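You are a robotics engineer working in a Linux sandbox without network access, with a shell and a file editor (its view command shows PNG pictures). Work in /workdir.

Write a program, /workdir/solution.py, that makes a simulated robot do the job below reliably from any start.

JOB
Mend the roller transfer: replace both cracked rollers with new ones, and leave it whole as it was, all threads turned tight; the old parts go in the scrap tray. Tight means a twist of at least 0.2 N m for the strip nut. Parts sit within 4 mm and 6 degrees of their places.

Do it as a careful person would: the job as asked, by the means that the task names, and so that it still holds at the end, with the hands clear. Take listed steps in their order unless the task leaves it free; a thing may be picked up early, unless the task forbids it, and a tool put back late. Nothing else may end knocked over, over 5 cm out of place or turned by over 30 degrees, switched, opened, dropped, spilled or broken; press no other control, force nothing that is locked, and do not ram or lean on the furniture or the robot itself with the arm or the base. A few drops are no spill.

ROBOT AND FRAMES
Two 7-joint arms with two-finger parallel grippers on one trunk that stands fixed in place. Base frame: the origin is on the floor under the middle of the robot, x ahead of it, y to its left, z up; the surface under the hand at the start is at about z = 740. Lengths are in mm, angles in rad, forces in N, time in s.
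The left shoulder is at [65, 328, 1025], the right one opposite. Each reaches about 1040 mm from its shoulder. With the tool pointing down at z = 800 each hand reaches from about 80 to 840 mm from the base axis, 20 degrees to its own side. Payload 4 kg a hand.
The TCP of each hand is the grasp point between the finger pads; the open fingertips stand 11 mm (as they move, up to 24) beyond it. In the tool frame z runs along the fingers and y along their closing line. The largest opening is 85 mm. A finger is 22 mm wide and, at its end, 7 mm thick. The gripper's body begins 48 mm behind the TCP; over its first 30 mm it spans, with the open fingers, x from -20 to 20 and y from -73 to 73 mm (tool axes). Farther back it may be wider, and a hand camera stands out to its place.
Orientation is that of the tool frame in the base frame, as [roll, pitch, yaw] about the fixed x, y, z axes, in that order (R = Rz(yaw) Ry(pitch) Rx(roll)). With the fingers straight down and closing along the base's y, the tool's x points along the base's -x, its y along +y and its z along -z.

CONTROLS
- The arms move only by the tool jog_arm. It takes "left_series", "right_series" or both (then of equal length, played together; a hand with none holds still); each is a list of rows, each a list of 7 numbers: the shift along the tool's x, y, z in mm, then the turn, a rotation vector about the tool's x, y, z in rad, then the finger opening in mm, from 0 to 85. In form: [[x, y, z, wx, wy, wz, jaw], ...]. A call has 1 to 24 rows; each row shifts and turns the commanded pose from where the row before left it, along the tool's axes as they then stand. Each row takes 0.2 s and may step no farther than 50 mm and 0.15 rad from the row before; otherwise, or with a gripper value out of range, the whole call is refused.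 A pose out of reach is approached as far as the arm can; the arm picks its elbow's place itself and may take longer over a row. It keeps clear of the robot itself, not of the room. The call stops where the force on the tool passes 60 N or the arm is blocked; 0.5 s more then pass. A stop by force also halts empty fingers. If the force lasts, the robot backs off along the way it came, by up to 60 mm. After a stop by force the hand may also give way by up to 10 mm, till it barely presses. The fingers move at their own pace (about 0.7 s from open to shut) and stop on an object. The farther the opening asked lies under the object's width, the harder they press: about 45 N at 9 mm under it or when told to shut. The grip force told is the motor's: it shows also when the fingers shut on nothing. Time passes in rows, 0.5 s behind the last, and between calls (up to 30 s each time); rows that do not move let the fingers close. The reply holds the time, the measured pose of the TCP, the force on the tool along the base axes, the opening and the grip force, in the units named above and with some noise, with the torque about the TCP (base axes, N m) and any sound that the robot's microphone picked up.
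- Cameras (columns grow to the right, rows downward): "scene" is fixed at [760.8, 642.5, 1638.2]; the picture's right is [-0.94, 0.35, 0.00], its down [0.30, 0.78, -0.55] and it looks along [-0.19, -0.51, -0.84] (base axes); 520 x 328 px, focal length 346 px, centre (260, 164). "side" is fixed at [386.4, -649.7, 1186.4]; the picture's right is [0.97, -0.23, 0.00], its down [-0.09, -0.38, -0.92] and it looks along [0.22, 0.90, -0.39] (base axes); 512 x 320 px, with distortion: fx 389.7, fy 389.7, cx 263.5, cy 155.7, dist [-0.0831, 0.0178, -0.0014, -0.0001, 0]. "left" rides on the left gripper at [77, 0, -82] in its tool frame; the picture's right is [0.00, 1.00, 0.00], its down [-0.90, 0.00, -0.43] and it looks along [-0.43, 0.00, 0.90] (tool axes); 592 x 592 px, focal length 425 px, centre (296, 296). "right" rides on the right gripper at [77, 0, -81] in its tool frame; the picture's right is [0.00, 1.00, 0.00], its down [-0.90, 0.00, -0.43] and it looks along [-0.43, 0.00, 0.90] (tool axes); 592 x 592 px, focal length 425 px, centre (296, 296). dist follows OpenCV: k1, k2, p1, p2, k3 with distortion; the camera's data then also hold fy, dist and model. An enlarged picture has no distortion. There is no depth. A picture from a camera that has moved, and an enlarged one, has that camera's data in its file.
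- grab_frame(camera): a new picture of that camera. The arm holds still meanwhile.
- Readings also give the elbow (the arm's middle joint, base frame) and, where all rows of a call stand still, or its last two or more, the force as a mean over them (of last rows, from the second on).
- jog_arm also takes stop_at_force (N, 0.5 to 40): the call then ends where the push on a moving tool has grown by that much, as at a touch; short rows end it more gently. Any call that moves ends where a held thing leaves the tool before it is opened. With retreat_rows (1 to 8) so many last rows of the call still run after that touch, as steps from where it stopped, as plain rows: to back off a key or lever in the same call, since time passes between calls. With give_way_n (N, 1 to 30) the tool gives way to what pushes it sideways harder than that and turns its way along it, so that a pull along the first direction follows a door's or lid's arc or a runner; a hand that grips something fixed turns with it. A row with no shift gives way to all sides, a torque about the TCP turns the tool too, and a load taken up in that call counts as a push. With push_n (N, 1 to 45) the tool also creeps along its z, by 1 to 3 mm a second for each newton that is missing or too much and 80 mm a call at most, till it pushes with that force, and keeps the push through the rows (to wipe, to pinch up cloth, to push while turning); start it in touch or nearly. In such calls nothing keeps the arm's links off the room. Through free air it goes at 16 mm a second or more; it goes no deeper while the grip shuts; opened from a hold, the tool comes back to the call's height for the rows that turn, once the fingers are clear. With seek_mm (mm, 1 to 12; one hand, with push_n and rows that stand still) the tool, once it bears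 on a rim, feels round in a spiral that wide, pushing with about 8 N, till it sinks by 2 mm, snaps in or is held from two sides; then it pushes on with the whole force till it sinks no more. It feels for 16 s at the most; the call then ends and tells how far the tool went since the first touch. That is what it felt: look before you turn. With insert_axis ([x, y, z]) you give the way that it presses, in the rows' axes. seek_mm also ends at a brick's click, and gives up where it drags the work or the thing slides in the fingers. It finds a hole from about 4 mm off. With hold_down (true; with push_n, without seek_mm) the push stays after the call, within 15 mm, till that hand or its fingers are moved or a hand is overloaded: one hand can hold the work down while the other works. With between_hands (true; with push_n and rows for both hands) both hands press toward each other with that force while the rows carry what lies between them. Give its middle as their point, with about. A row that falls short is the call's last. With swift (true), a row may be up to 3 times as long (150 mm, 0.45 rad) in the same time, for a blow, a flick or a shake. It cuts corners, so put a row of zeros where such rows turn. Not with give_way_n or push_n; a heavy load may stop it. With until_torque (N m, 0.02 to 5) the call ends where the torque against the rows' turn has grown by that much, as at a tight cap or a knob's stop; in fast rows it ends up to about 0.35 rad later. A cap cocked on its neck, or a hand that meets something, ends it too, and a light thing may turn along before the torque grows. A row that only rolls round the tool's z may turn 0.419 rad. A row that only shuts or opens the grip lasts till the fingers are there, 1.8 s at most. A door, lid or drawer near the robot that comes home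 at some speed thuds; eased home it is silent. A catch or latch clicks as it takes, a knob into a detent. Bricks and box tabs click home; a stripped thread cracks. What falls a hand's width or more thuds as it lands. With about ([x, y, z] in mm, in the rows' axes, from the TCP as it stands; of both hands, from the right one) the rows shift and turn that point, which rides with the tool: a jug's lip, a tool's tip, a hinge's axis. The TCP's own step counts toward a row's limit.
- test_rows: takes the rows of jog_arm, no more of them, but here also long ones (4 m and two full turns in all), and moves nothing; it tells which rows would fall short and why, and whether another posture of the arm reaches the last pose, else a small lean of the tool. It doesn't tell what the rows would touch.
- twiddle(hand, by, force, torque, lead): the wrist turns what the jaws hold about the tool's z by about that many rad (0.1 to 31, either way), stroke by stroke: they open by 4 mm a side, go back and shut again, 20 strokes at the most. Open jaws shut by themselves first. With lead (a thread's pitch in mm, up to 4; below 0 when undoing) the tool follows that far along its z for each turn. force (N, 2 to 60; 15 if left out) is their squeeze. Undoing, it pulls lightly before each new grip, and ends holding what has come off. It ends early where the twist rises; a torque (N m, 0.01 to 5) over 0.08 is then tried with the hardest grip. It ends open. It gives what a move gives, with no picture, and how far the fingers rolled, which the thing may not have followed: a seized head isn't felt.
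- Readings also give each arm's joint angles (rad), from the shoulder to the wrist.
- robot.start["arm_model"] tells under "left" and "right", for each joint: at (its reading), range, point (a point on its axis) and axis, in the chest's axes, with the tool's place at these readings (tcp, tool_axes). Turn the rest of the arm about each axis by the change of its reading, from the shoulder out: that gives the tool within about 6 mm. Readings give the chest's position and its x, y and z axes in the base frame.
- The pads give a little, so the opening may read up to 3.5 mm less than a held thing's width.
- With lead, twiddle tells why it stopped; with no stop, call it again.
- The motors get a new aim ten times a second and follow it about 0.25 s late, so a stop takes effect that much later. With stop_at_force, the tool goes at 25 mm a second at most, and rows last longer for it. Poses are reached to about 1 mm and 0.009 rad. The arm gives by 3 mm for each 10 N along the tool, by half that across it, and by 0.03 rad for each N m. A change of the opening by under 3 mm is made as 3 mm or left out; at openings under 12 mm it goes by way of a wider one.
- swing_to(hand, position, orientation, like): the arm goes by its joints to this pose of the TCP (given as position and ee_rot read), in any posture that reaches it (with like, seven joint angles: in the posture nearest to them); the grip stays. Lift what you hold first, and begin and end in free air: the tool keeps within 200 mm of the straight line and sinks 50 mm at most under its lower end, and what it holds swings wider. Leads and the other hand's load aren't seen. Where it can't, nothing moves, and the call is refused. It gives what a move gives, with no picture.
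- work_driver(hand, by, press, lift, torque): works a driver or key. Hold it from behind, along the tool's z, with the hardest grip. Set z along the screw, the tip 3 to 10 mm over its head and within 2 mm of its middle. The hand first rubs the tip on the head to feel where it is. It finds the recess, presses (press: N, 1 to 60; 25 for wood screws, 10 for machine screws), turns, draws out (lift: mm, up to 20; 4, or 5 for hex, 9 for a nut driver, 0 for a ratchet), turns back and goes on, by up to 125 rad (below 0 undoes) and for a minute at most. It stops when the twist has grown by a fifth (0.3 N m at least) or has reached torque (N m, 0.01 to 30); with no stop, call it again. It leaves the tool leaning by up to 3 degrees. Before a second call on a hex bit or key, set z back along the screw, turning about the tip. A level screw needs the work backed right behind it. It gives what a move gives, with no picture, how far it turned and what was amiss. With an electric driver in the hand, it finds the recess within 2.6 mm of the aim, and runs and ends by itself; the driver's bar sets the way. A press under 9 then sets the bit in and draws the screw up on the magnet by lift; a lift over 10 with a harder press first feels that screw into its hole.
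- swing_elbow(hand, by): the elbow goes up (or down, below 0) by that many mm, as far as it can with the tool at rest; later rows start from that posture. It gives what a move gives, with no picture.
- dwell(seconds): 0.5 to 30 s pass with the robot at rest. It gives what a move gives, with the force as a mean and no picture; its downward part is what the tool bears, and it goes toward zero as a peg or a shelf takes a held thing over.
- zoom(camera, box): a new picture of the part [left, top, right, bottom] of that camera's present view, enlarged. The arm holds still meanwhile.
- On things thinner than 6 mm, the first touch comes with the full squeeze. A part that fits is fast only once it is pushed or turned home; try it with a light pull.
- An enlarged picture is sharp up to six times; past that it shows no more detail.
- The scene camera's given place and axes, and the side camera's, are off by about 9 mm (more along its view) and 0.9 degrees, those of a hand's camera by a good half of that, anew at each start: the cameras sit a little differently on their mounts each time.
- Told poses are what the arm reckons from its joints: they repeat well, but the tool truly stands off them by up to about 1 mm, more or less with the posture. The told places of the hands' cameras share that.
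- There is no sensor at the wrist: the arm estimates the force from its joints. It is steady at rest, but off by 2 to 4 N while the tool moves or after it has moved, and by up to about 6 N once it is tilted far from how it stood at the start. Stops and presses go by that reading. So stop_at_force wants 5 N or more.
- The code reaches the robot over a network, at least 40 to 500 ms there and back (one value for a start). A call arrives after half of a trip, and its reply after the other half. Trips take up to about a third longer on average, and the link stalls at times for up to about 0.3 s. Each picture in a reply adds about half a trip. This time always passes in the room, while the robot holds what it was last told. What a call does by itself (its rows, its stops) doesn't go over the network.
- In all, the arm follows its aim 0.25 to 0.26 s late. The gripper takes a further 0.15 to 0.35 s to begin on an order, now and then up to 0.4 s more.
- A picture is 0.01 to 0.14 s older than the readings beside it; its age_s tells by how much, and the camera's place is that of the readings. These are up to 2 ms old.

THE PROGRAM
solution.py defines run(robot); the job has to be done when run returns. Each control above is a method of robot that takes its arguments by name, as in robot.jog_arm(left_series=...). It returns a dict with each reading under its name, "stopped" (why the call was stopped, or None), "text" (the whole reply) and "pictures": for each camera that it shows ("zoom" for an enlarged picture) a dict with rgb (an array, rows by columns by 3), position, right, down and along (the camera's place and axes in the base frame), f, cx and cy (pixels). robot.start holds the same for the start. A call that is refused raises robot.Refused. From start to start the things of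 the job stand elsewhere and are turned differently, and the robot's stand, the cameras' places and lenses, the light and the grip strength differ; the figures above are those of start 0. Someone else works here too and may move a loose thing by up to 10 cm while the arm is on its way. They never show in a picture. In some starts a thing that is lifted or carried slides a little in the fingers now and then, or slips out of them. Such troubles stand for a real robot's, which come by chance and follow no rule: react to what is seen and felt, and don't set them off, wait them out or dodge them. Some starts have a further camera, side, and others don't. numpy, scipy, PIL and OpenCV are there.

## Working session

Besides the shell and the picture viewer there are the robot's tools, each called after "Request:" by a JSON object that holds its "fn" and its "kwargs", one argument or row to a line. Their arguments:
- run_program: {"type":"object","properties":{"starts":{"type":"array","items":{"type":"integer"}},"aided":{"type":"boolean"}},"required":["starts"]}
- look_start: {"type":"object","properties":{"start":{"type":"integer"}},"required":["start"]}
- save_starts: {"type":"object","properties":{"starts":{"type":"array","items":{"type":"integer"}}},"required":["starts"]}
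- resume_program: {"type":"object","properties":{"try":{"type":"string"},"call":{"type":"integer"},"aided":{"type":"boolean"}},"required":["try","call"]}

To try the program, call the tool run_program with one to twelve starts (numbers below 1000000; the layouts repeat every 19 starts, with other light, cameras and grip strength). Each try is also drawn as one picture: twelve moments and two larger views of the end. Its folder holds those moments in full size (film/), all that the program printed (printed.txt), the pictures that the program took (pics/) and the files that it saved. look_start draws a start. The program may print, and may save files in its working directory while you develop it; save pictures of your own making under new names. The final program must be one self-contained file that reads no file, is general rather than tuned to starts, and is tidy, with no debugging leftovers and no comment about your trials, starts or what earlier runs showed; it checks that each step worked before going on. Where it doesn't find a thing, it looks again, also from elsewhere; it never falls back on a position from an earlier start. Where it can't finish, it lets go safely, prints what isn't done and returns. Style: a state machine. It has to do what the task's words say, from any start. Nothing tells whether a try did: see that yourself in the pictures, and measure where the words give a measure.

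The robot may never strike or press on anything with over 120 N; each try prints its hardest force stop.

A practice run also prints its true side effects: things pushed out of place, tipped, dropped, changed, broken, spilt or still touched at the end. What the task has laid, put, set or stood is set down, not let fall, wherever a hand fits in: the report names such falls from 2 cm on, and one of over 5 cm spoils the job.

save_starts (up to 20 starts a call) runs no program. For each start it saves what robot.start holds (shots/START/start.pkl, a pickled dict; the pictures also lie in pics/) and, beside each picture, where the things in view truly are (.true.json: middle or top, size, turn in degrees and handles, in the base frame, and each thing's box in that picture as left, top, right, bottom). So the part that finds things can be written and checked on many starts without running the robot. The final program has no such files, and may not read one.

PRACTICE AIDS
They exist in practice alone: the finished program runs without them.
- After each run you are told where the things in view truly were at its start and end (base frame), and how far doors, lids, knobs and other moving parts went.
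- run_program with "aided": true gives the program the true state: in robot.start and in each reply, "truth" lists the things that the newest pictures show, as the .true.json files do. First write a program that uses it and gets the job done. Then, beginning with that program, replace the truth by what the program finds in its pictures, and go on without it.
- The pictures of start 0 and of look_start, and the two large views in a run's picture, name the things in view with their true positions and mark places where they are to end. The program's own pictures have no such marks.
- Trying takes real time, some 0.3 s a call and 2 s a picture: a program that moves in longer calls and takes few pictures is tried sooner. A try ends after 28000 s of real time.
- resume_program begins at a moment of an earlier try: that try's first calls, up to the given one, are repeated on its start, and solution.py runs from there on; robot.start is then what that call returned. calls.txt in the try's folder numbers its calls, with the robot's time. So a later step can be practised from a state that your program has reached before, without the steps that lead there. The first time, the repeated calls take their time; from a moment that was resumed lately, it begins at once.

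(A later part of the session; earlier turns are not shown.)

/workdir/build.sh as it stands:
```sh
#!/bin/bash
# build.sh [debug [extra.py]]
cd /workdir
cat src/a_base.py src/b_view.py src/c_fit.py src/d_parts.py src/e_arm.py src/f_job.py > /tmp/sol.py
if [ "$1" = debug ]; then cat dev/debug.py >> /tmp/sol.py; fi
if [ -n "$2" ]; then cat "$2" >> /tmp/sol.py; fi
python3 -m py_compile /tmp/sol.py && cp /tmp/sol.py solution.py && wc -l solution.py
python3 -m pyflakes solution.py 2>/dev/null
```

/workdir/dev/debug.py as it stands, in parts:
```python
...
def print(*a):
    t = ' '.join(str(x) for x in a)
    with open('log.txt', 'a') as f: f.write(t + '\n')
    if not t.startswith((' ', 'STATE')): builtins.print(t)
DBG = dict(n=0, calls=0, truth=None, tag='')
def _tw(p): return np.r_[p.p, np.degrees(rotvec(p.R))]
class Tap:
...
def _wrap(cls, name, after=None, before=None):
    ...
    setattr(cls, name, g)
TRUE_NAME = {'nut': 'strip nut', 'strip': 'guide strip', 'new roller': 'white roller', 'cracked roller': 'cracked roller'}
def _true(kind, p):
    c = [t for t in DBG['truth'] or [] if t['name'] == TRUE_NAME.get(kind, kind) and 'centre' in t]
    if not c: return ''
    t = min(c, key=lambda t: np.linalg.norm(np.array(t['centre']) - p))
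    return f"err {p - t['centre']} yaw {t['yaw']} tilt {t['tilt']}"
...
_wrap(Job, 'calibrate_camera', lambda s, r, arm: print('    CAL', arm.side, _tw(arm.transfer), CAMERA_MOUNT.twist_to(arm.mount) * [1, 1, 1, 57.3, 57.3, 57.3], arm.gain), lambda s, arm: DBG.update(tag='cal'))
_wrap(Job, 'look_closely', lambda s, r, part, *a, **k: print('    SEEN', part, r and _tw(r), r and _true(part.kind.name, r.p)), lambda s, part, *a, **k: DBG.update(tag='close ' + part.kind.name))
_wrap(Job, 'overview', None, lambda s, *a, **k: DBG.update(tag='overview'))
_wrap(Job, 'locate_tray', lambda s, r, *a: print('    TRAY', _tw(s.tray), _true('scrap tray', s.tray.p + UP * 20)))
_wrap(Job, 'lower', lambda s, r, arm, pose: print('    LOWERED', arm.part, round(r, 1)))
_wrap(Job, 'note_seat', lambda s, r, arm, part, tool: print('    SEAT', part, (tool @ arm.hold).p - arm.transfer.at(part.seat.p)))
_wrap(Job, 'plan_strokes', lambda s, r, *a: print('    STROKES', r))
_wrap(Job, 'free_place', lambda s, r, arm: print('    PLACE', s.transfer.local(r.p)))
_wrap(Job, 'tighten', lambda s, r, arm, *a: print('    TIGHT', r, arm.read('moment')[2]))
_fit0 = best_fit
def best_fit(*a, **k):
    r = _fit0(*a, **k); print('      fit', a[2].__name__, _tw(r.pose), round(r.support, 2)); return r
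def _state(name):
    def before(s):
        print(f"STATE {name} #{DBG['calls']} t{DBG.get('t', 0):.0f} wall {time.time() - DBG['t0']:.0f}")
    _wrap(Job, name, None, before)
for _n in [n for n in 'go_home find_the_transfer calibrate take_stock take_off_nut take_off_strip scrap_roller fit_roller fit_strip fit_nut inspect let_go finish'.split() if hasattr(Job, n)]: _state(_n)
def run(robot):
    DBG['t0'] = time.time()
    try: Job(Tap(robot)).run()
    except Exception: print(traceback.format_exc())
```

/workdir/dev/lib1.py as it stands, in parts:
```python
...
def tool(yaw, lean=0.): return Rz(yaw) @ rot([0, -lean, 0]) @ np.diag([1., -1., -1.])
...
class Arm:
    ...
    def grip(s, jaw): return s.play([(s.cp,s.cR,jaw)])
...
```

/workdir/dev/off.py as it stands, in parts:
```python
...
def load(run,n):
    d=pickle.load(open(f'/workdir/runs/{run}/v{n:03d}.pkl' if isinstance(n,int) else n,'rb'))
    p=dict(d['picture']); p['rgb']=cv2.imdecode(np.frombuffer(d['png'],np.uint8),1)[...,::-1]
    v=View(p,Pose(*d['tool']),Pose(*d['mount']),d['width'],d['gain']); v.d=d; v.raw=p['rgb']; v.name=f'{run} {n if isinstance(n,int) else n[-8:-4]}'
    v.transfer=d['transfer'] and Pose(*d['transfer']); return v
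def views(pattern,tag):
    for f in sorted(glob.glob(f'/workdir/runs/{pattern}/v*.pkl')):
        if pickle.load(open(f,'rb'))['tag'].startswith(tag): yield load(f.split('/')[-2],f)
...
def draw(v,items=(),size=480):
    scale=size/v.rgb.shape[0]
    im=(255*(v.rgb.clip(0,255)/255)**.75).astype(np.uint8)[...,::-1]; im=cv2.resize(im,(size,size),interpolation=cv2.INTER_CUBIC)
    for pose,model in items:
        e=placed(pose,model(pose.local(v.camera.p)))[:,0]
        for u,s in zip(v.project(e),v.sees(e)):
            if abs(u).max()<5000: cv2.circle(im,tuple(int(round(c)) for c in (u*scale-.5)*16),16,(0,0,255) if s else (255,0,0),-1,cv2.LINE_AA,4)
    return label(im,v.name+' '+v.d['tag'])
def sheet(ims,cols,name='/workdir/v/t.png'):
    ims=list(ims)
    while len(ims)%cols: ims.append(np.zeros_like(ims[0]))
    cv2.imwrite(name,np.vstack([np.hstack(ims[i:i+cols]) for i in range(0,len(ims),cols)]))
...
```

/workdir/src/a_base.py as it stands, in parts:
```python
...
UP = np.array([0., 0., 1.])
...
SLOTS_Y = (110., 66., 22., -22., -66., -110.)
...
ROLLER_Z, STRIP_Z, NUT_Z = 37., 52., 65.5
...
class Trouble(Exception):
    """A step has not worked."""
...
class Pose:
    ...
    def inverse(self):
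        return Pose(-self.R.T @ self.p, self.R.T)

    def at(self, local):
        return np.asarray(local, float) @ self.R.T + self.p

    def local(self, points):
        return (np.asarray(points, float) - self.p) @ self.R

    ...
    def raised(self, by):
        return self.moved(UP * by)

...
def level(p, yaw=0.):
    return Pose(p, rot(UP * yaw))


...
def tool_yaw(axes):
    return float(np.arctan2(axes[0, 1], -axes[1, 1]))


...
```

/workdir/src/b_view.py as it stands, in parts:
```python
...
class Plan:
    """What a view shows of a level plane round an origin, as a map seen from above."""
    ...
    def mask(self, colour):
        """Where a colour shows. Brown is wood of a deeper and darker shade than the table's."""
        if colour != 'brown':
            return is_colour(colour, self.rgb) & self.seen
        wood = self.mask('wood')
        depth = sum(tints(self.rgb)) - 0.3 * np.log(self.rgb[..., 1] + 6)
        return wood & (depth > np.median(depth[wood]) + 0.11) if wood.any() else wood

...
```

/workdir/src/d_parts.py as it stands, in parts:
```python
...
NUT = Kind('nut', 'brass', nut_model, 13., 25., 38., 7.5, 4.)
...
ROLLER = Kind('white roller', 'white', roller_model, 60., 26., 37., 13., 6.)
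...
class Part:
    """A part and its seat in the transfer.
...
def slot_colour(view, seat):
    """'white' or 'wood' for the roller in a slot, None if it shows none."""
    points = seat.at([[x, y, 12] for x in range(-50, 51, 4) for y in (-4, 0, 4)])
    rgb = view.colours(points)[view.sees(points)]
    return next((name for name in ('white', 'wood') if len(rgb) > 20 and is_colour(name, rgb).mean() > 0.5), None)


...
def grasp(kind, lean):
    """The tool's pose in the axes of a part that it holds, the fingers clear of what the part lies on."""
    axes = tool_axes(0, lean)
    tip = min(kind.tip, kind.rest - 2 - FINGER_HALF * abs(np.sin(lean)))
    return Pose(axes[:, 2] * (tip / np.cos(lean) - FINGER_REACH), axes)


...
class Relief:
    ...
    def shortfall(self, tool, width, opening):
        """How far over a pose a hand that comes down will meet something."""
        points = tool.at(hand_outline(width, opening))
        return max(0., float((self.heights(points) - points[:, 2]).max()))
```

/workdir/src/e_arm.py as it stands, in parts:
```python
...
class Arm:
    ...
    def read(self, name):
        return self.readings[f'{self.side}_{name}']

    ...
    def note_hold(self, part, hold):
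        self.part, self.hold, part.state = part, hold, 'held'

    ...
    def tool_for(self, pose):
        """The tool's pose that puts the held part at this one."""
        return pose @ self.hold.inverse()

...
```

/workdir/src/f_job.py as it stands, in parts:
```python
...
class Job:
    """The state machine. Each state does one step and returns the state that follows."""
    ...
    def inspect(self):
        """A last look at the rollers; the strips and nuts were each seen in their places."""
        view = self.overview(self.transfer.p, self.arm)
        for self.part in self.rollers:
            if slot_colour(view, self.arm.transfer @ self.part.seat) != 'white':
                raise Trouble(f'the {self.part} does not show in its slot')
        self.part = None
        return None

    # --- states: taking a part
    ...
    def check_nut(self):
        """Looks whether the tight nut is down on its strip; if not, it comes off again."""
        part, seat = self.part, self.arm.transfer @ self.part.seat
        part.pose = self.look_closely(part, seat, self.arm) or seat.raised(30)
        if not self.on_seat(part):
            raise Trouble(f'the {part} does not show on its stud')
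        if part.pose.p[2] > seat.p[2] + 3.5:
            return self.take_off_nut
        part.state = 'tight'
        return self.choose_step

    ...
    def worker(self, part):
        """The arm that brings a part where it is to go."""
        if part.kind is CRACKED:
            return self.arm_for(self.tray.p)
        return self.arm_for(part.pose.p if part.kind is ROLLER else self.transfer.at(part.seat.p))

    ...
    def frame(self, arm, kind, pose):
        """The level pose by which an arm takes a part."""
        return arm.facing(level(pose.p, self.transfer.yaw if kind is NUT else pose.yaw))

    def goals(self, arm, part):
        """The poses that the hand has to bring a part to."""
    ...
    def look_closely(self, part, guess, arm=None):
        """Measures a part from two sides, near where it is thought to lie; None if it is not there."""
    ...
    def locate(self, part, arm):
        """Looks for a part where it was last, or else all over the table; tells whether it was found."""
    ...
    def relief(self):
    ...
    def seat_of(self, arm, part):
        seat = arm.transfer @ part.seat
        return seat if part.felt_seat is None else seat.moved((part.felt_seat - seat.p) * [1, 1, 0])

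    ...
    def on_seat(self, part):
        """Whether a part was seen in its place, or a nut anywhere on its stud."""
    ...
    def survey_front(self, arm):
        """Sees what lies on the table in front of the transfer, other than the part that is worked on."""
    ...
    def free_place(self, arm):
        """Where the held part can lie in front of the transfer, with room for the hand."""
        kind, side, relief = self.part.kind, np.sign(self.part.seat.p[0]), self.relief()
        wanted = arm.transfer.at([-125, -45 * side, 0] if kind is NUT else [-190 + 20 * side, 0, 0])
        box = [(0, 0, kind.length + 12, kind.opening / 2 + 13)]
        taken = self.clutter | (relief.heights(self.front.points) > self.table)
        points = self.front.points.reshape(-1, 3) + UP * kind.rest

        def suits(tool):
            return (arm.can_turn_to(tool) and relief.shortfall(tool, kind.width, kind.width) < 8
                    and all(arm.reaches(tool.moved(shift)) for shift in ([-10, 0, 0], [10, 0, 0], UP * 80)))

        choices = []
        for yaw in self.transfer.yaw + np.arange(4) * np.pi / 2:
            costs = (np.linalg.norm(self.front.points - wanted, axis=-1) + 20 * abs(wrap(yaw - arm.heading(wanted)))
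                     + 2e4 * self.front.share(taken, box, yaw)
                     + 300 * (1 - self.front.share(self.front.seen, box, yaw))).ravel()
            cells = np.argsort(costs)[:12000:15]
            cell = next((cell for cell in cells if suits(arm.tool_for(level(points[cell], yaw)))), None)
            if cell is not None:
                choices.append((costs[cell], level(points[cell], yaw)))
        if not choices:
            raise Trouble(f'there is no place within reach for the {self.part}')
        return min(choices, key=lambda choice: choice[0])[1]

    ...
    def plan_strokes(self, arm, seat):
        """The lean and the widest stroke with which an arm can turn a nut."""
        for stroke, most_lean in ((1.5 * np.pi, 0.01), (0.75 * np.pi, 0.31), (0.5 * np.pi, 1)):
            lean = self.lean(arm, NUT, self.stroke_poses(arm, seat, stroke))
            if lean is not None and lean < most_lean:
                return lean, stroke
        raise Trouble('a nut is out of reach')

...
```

```bash
cd /workdir; python3 - <<'E'
def sub(f,a,b):
    s=open(f).read(); assert s.count(a)==1,(f,a); open(f,'w').write(s.replace(a,b))
f='/workdir/src/f_job.py'
sub(f,'''        part.pose = self.look_closely(part, seat, self.arm) or seat.raised(30)
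        if not self.on_seat(part):
            raise Trouble(f'the {part} does not show on its stud')
''','''        if not self.locate(part, self.arm) or not self.on_seat(part):
            raise Trouble(f'the {part} does not show on its stud')
''')
sub(f,'''        for self.part in self.rollers:
            if slot_colour(view, self.arm.transfer @ self.part.seat) != 'white':
                raise Trouble(f'the {self.part} does not show in its slot')
        self.part = None
        return None
''','''        self.part = next((part for part in self.rollers
                          if slot_colour(view, self.arm.transfer @ part.seat) != 'white'), None)
        if self.part:
            raise Trouble(f'the {self.part} does not show in its slot')
        return None
''')
sub(f,"+ 300 * (1 - self.front.share","+ 1000 * (1 - self.front.share")
f='/workdir/dev/debug.py'
s=open(f).read()
i=s.index("_wrap(Job, 'overview'"); 
s=s[:i]+'''_wrap(Job, 'overview', None, lambda s, *a, **k: DBG.update(tag='overview'))
_wrap(Job, 'locate_tray', lambda s, r, *a: print('    TRAY', r, _tw(s.tray), _true('scrap tray', s.tray.p + UP * 20)))
_wrap(Job, 'lower', lambda s, r, arm, pose: print('    LOWERED', arm.part, round(r, 1)))
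_wrap(Job, 'note_seat', lambda s, r, arm, tool: print('    SEAT', arm.part, (tool @ arm.hold).p - arm.transfer.at(arm.part.seat.p)))
_wrap(Job, 'screw_on', None, lambda s: print('    STROKES', s.plan_strokes(s.arm, s.seat_of(s.arm, s.part))))
_wrap(Job, 'free_place', lambda s, r, arm: print('    PLACE', s.transfer.local(r.p), 'yaw %.0f' % np.degrees(r.yaw), 'tool z', arm.tool_for(r).R[:, 2]))
_wrap(Job, 'tighten', lambda s, r, arm, *a: print('    TIGHT', r, arm.read('moment')[2], arm.read('width')))
_wrap(Job, 'take', None, lambda s, arm, grip, short=0: print('    GRIP', arm.side, 'at', grip.tool.local(s.part.pose.p), 'yaw %.0f' % np.degrees(tool_yaw(grip.tool.R)), 'z', grip.tool.R[:, 2], grip.opening, 'short %.1f' % short))
_fit0 = best_fit
def best_fit(*a, **k):
    r = _fit0(*a, **k); print('      fit', len(a[0]), a[2].__name__, r.pose.p, 'up', r.pose.R[:, 2], 'yaw %.0f' % np.degrees(r.pose.yaw), round(r.support, 2)); return r
class Enough(Exception): pass
def _state(name):
    def before(s):
        DBG['job'] = s
        if DBG.get('t', 0) > DBG.get('cap', 1e9) and name == 'choose_step': raise Enough
        if name != 'choose_step': print(f"STATE {name} {s.part or ''} #{DBG['calls']} t{DBG.get('t', 0):.0f} wall {time.time() - DBG['t0']:.0f}")
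    _wrap(Job, name, None, before)
for _n in [n for n in 'go_home choose_step back_off find_the_transfer calibrate find_the_tray look_for_part inspect take_off_nut take_out uncover fetch lay_right drag_clear park scrap insert grip_nut screw_on check_nut finish'.split() if hasattr(Job, n)]: _state(_n)
def run(robot):
    DBG['t0'] = time.time()
    try: Job(DBG.get('wrap', lambda r: r)(Tap(robot))).run()
    except Enough: print('time cap', [(str(p), p.state) for p in DBG['job'].parts if p.state not in ('seated',)])
    except Exception: print(traceback.format_exc())
'''
s=s.replace("TRUE_NAME = {'nut': 'strip nut', 'strip': 'guide strip', 'new roller': 'white roller', 'cracked roller': 'cracked roller'}","TRUE_NAME = {'nut': 'strip nut', 'strip': 'guide strip'}")
s=s.replace("lambda s, r, part, *a, **k: print('    SEEN', part, r and _tw(r), r and","lambda s, r, part, *a, **k: print('    SEEN', part, r and r.p, r and 'tilt %.0f' % np.degrees(np.arccos(min(r.R[2, 2], 1))), r and")
open(f,'w').write(s)
E
cat > dev/chaos.py <<'E'


# ================= CHAOS LAYER (development only): lets held parts fall
class Chaos:
    def __init__(s, robot):
        s._r = robot; s.start = robot.start; s.Refused = robot.Refused
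        seed = int(abs(sum(robot.start['right_position'])) * 10) + CHAOS_SEED
        s.rng = np.random.default_rng(seed); s.left = None; s.was = None; s.drops = Counter()
        s.chance, DBG['cap'] = chaos_plan(s.rng, robot.start)
        print('chaos', s.chance, DBG['cap'])
    def __getattr__(s, name): return getattr(s._r, name)
    def jog_arm(s, **k):
        job = DBG['job']; part = job.arm and job.arm.part
        if part and job.arm.hold is not s.was and s.left is None:
            p, most = s.chance.get(part.kind.name, (0, 0))
            s.left = s.rng.uniform(15, 330) if s.rng.random() < p and s.drops[part] < most else 1e9
        if not part: s.left = None; return s._r.jog_arm(**k)
        key = job.arm.side + '_series'; rows = k[key]
        for i, row in enumerate(rows):
            s.left -= np.linalg.norm(row[:3])
            if s.left < 0:
                w = job.arm.read('width') + 7
                rows = [list(r) for r in rows[:i + 2]]
                for r in rows[max(i - 1, 0):]: r[6] = w
                s._r.jog_arm(**{**k, key: rows + [[0] * 6 + [w]] * 2})
                s._r.jog_arm(**{key: [[0, 0, -20, 0, 0, 0, w]]})
                r = dict(s._r.jog_arm(**{key: [[0] * 6 + [0]]}))
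                r['stopped'] = 'chaos'; s.drops[part] += 1; s.left = None
                print('chaos drops', part, 'at', job.transfer.local(r[job.arm.side + '_position']).round())
                return r
        return s._r.jog_arm(**k)
DBG['wrap'] = Chaos
E
cat > /tmp/t2.py <<'E'
exec(open('/workdir/dev/off.py').read())
class R: 
    Refused=KeyError
for s in (0,2,8,10,13,11):
    run=f'012_start{s}'
    r=R(); r.start=pickle.load(open(f'/workdir/shots/{s}/start.pkl','rb'))
    j=Job(r)
    v=[v for v in views(run,'overview') if v.transfer is not None and abs(v.transfer.local(v.tool.p)[0]+230)<50 and abs(v.transfer.local(v.tool.p)[1])<20][0]
    j.transfer=v.transfer; j.table=v.transfer.p[2]; j.tray=level(j.transfer.at([0,330,0]))
    for a in j.arms: a.transfer=j.transfer
    j.rollers=[Part(ROLLER,level([0,y,ROLLER_Z]),'seated') for y in SLOTS_Y]
    for p in j.parts: p.pose=j.transfer@p.seat
    j.overview=lambda *a: v
    print(s,j.transfer.p)
    for p in j.nuts+j.strips+j.rollers[2:4]+j.rollers[:1]:
        t=time.time()
        j.part=p; arm=j.arm=j.worker(p); j.survey_front(arm)
        pose=j.frame(arm,p.kind,p.pose)
        lean=j.plan_strokes(arm,p.pose)[0] if p.kind is NUT else j.lean(arm,p.kind,[pose])
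        short=j.relief().shortfall(pose@grasp(p.kind,lean),p.kind.width,p.kind.opening)
        arm.note_hold(p,grasp(p.kind,lean).inverse())
        p.pose=j.free_place(arm); p.state='lying'; arm.part=None
        arm=j.worker(p); pose=j.frame(arm,p.kind,p.pose); l2=j.lean(arm,p.kind,[pose]+j.goals(arm,p))
        print('  ',p,arm.side,'lean %.2f'%lean,'short %.1f'%short,j.transfer.local(p.pose.p),'%.0f'%np.degrees(p.pose.yaw),'refetch',l2, j.relief().shortfall(pose@grasp(p.kind,l2 or 0),p.kind.width,p.kind.opening),p.kind is NUT and j.plan_strokes(arm,j.transfer@p.seat),'%.1fs'%(time.time()-t))
E
python3 /tmp/t2.py
```

```text
0 [619.71 150.57 740.36]
   nut (x -69, y +0) left lean 0.00 short 0.0 [-124.    44.     7.5] -1 refetch 0.0 0.0 (0.0, 4.71238898038469) 0.5s
   nut (x +69, y +0) left lean 0.00 short 0.0 [-126.   -46.     7.5] -1 refetch 0.0 0.0 (0.0, 4.71238898038469) 0.5s
   strip (x -69, y +0) left lean 0.30 short 0.0 [-210.    0.    6.] -91 refetch 0.30000000000000004 0.0 False 0.5s
   strip (x +69, y +0) left lean 0.30 short 0.0 [-170.    0.    6.] -91 refetch 0.30000000000000004 0.0 False 0.5s
   white roller (x +0, y +22) left lean 0.00 short 0.0 [-250.    0.   13.] -91 refetch 0.0 0.0 False 0.5s
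   white roller (x +0, y -22) left lean 0.00 short 0.0 [-296.    0.   13.] -91 refetch 0.0 0.0 False 0.5s
   white roller (x +0, y +110) left lean 0.00 short 0.0 [-290. -106.   13.] -1 refetch 0.0 0.0 False 0.5s
2 [569.8   50.37 740.57]
   nut (x -69, y +0) left lean 0.00 short 0.0 [-126.    44.     7.5] -0 refetch 0.0 0.0 (0.0, 4.71238898038469) 0.5s
   nut (x +69, y +0) left lean 0.00 short 0.0 [-126.   -44.     7.5] -0 refetch 0.0 0.0 (0.0, 4.71238898038469) 0.5s
   strip (x -69, y +0) left lean 0.30 short 0.0 [-210.    0.    6.] -90 refetch 0.30000000000000004 0.0 False 0.5s
   strip (x +69, y +0) left lean 0.30 short 0.0 [-170.   -0.    6.] -90 refetch 0.30000000000000004 0.0 False 0.5s
   white roller (x +0, y +22) left lean 0.00 short 0.0 [-250.   -0.   13.] -90 refetch 0.0 0.0 False 0.5s
   white roller (x +0, y -22) left lean 0.00 short 0.0 [-296.   -0.   13.] -90 refetch 0.0 0.0 False 0.5s
   white roller (x +0, y +110) left lean 0.00 short 0.0 [-130.  130.   13.] -90 refetch 0.0 0.0 False 0.5s
8 [570.26  49.72 740.28]
   nut (x -69, y +0) left lean 0.00 short 0.0 [-126.    46.     7.5] 0 refetch 0.0 0.0 (0.0, 4.71238898038469) 0.5s
   nut (x +69, y +0) left lean 0.00 short 0.0 [-124.   -44.     7.5] 0 refetch 0.0 0.0 (0.0, 4.71238898038469) 0.5s
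   strip (x -69, y +0) left lean 0.30 short 0.0 [-210.    0.    6.] -90 refetch 0.30000000000000004 0.0 False 0.5s
   strip (x +69, y +0) left lean 0.30 short 0.0 [-170.    0.    6.] -90 refetch 0.30000000000000004 0.0 False 0.5s
   white roller (x +0, y +22) left lean 0.00 short 0.0 [-250.    0.   13.] -90 refetch 0.0 0.0 False 0.5s
   white roller (x +0, y -22) left lean 0.00 short 0.0 [-296.    0.   13.] -90 refetch 0.0 0.0 False 0.4s
   white roller (x +0, y +110) right lean 0.00 short 0.0 [-130. -130.   13.] -90 refetch 0.05 0.0 False 0.4s
10 [569.34  -0.71 740.41]
   nut (x -69, y +0) right lean 0.00 short 0.0 [-126.    44.     7.5] -0 refetch 0.0 0.0 (0.0, 4.71238898038469) 0.3s
   nut (x +69, y +0) right lean 0.00 short 0.0 [-124.   -46.     7.5] -0 refetch 0.0 0.0 (0.0, 4.71238898038469) 0.3s
   strip (x -69, y +0) right lean 0.30 short 0.0 [-210.   -0.    6.] 90 refetch 0.30000000000000004 0.0 False 0.4s
   strip (x +69, y +0) right lean 0.30 short 0.0 [-170.   -0.    6.] 90 refetch 0.30000000000000004 0.0 False 0.4s
   white roller (x +0, y +22) left lean 0.00 short 0.0 [-250.   -0.   13.] -90 refetch 0.0 0.0 False 0.3s
   white roller (x +0, y -22) left lean 0.00 short 0.0 [-296.   -0.   13.] 90 refetch 0.0 0.0 False 0.4s
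   white roller (x +0, y +110) left lean 0.00 short 0.0 [-130.  130.   13.] -90 refetch 0.0 0.0 False 0.3s
13 [569.77  51.08 740.09]
   nut (x -69, y +0) left lean 0.00 short 0.0 [-126.    44.     7.5] -0 refetch 0.0 0.0 (0.0, 4.71238898038469) 0.5s
   nut (x +69, y +0) left lean 0.00 short 0.0 [-124.   -46.     7.5] -0 refetch 0.0 0.0 (0.0, 4.71238898038469) 0.5s
   strip (x -69, y +0) left lean 0.30 short 0.0 [-210.    0.    6.] -90 refetch 0.30000000000000004 0.0 False 0.3s
   strip (x +69, y +0) left lean 0.30 short 0.0 [-170.   -0.    6.] -90 refetch 0.30000000000000004 0.0 False 0.4s
   white roller (x +0, y +22) left lean 0.00 short 0.0 [-250.   -0.   13.] -90 refetch 0.0 0.0 False 0.3s
   white roller (x +0, y -22) left lean 0.00 short 0.0 [-296.   -0.   13.] -90 refetch 0.0 0.0 False 0.3s
   white roller (x +0, y +110) left lean 0.00 short 0.0 [-130.  130.   13.] -90 refetch 0.0 0.0 False 0.3s
11 [669.7   98.99 740.44]
   nut (x -69, y +0) left lean 0.00 short 0.0 [-126.    46.     7.5] 0 refetch 0.0 0.0 (0.0, 4.71238898038469) 0.5s
   nut (x +69, y +0) left lean 0.15 short 0.0 [-124.   -44.     7.5] 0 refetch 0.15000000000000002 0.0 (0.15000000000000002, 2.356194490192345) 0.5s
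   strip (x -69, y +0) left lean 0.30 short 0.0 [-210.    0.    6.] -90 refetch 0.30000000000000004 0.0 False 0.6s
   strip (x +69, y +0) left lean 0.30 short 0.0 [-170.   -0.    6.] -90 refetch 0.30000000000000004 0.0 False 0.6s
   white roller (x +0, y +22) left lean 0.00 short 0.0 [-250.    0.   13.] -90 refetch 0.0 0.0 False 0.5s
   white roller (x +0, y -22) left lean 0.00 short 0.0 [-296.   -0.   13.] -90 refetch 0.0 0.0 False 0.5s
   white roller (x +0, y +110) left lean 0.00 short 0.0 [-290.  106.   13.] 0 refetch 0.0 0.0 False 0.5s
```

```bash
cd /workdir; cat > /tmp/t3.py <<'E'
exec(open('/workdir/dev/off.py').read())
ims=[]
for s in (2,10):
    run=f'012_start{s}'
    v=[v for v in views(run,'overview') if v.transfer is not None and abs(v.transfer.local(v.tool.p)[0]+230)<50 and abs(v.transfer.local(v.tool.p)[1])<20][0]
    T=v.transfer; pl=Plan(v,level(T.at([-170,0,0]),T.yaw),340)
    im=pl.rgb.clip(0,255).astype(np.uint8)[...,::-1].copy(); im[~pl.seen]=(255,0,0); im[pl.seen&~pl.mask('wood')]//=2; im[pl.seen&~pl.mask('wood'),2]=200
    im[(abs(pl.points[...,0]-300)<1.1)]=(0,255,0)
    ims+=[draw(v,size=400),cv2.resize(im[::-1,::-1],(400,400))]
sheet(ims,4)
E
python3 /tmp/t3.py && echo ok
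```

```text
ok
```

View /workdir/v/t.png

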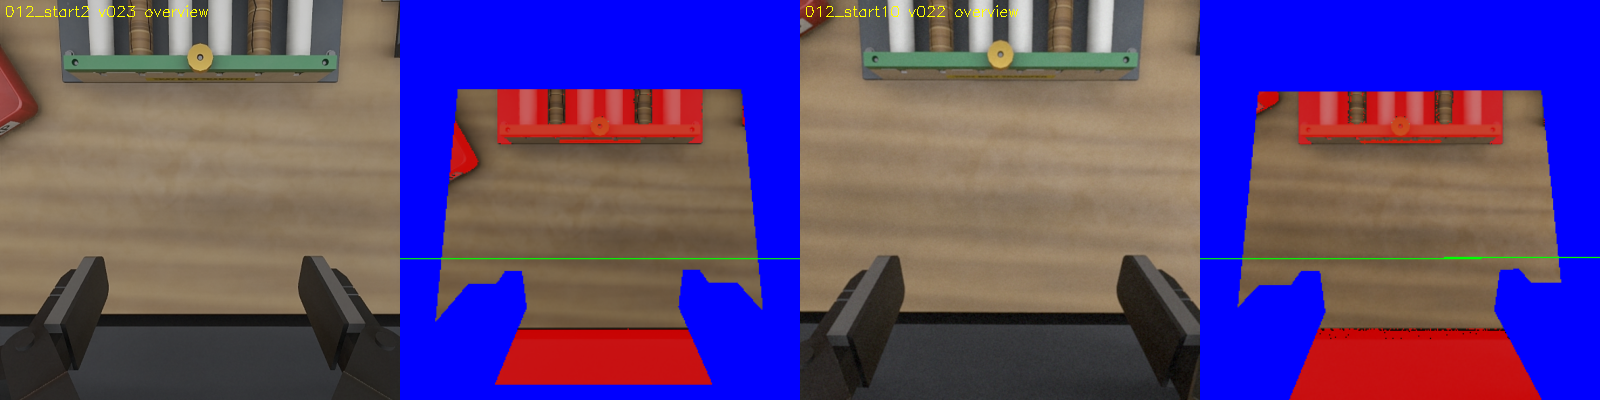

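```bash
cd /workdir; sed -i 's/box = \[(0, 0, kind.length + 12, kind.opening \/ 2 + 13)\]/box = [(0, 0, kind.length + (25 if kind.model is roller_model else 12), kind.opening \/ 2 + 13)]/' src/f_job.py
for s in 0 1 2 5 6 7 8 9 10 11 12 13; do echo -n "$s: "; grep STATE runs/012_start$s/log.txt | tail -1; ls -l --time-style=+%T runs/012_start$s/v001.pkl runs/012_start$s/log.txt | awk '{print $6}' | tr '\n' ' '; echo; done
python3 - <<'E'
import pickle
t={round(sum(pickle.load(open(f'/workdir/shots/{s}/start.pkl','rb'))['right_position'])+sum(pickle.load(open(f'/workdir/shots/{s}/start.pkl','rb'))['left_position'])):s for s in range(19)}
print(len(t)); open('/workdir/dev/ids.py','w').write(f"\nIDS = {t}\ndef start_id(start):\n    k = sum(start['right_position']) + sum(start['left_position']); return IDS[min(IDS, key=lambda a: abs(a - k))]\n")
print(sorted(t))
E
```

```text
0: STATE finish #373 t850 wall 2031
16:24:45 15:51:15 
1: STATE finish #368 t856 wall 1900
16:25:03 15:53:51 
2: STATE finish #228 t530 wall 1229
16:12:34 15:52:29 
5: STATE finish #481 t1156 wall 2570
16:33:45 15:51:18 
6: STATE finish #1236 t1733 wall 3628
16:54:03 15:53:59 
7: STATE finish #409 t989 wall 2284
16:28:57 15:51:14 
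8: STATE finish #237 t549 wall 1270
16:14:57 15:54:09 
9: STATE finish #349 t773 wall 1697
16:19:13 15:51:20 
10: STATE finish #225 t506 wall 1173
16:11:37 15:52:29 
11: STATE finish #665 t1306 wall 2675
16:36:48 15:52:41 
12: STATE finish #373 t1024 wall 2092
16:28:28 15:54:03 
13: STATE finish #234 t540 wall 1238
16:12:40 15:52:26 
18
[2896, 2938, 2944, 2959, 2965, 2981, 3045, 3061, 3092, 3117, 3180, 3185, 3207, 3225, 3233, 3240, 3355, 3379]
```

```bash
cd /workdir; python3 - <<'E'
import pickle
t={s:[round(x) for k in ('left_position','right_position') for x in pickle.load(open(f'/workdir/shots/{s}/start.pkl','rb'))[k]] for s in range(19)}
open('/workdir/dev/ids.py','w').write(f"\nIDS = {t}\ndef start_id(start):\n    k = np.r_[start['left_position'], start['right_position']]; return min(IDS, key=lambda s: np.linalg.norm(k - IDS[s]))\n")
print(len({tuple(v) for v in t.values()}))
E
cat > /tmp/plan.py <<'E'
CHAOS_SEED = 1
def chaos_plan(rng, start):
    s = start_id(start)
    if s in (3, 4, 8, 10, 14): return {'nut': (0.85, 3)}, 1300
    if s in (13, 15, 16): return {'strip': (0.8, 3)}, 1300
    if s in (17, 18): return {'white roller': (0.8, 2), 'cracked roller': (0.8, 2)}, 1300
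    return {}, 1400
E
cat dev/chaos.py dev/ids.py /tmp/plan.py > /tmp/extra.py; ./build.sh debug /tmp/extra.py
```

```text
19
1690 solution.py
```

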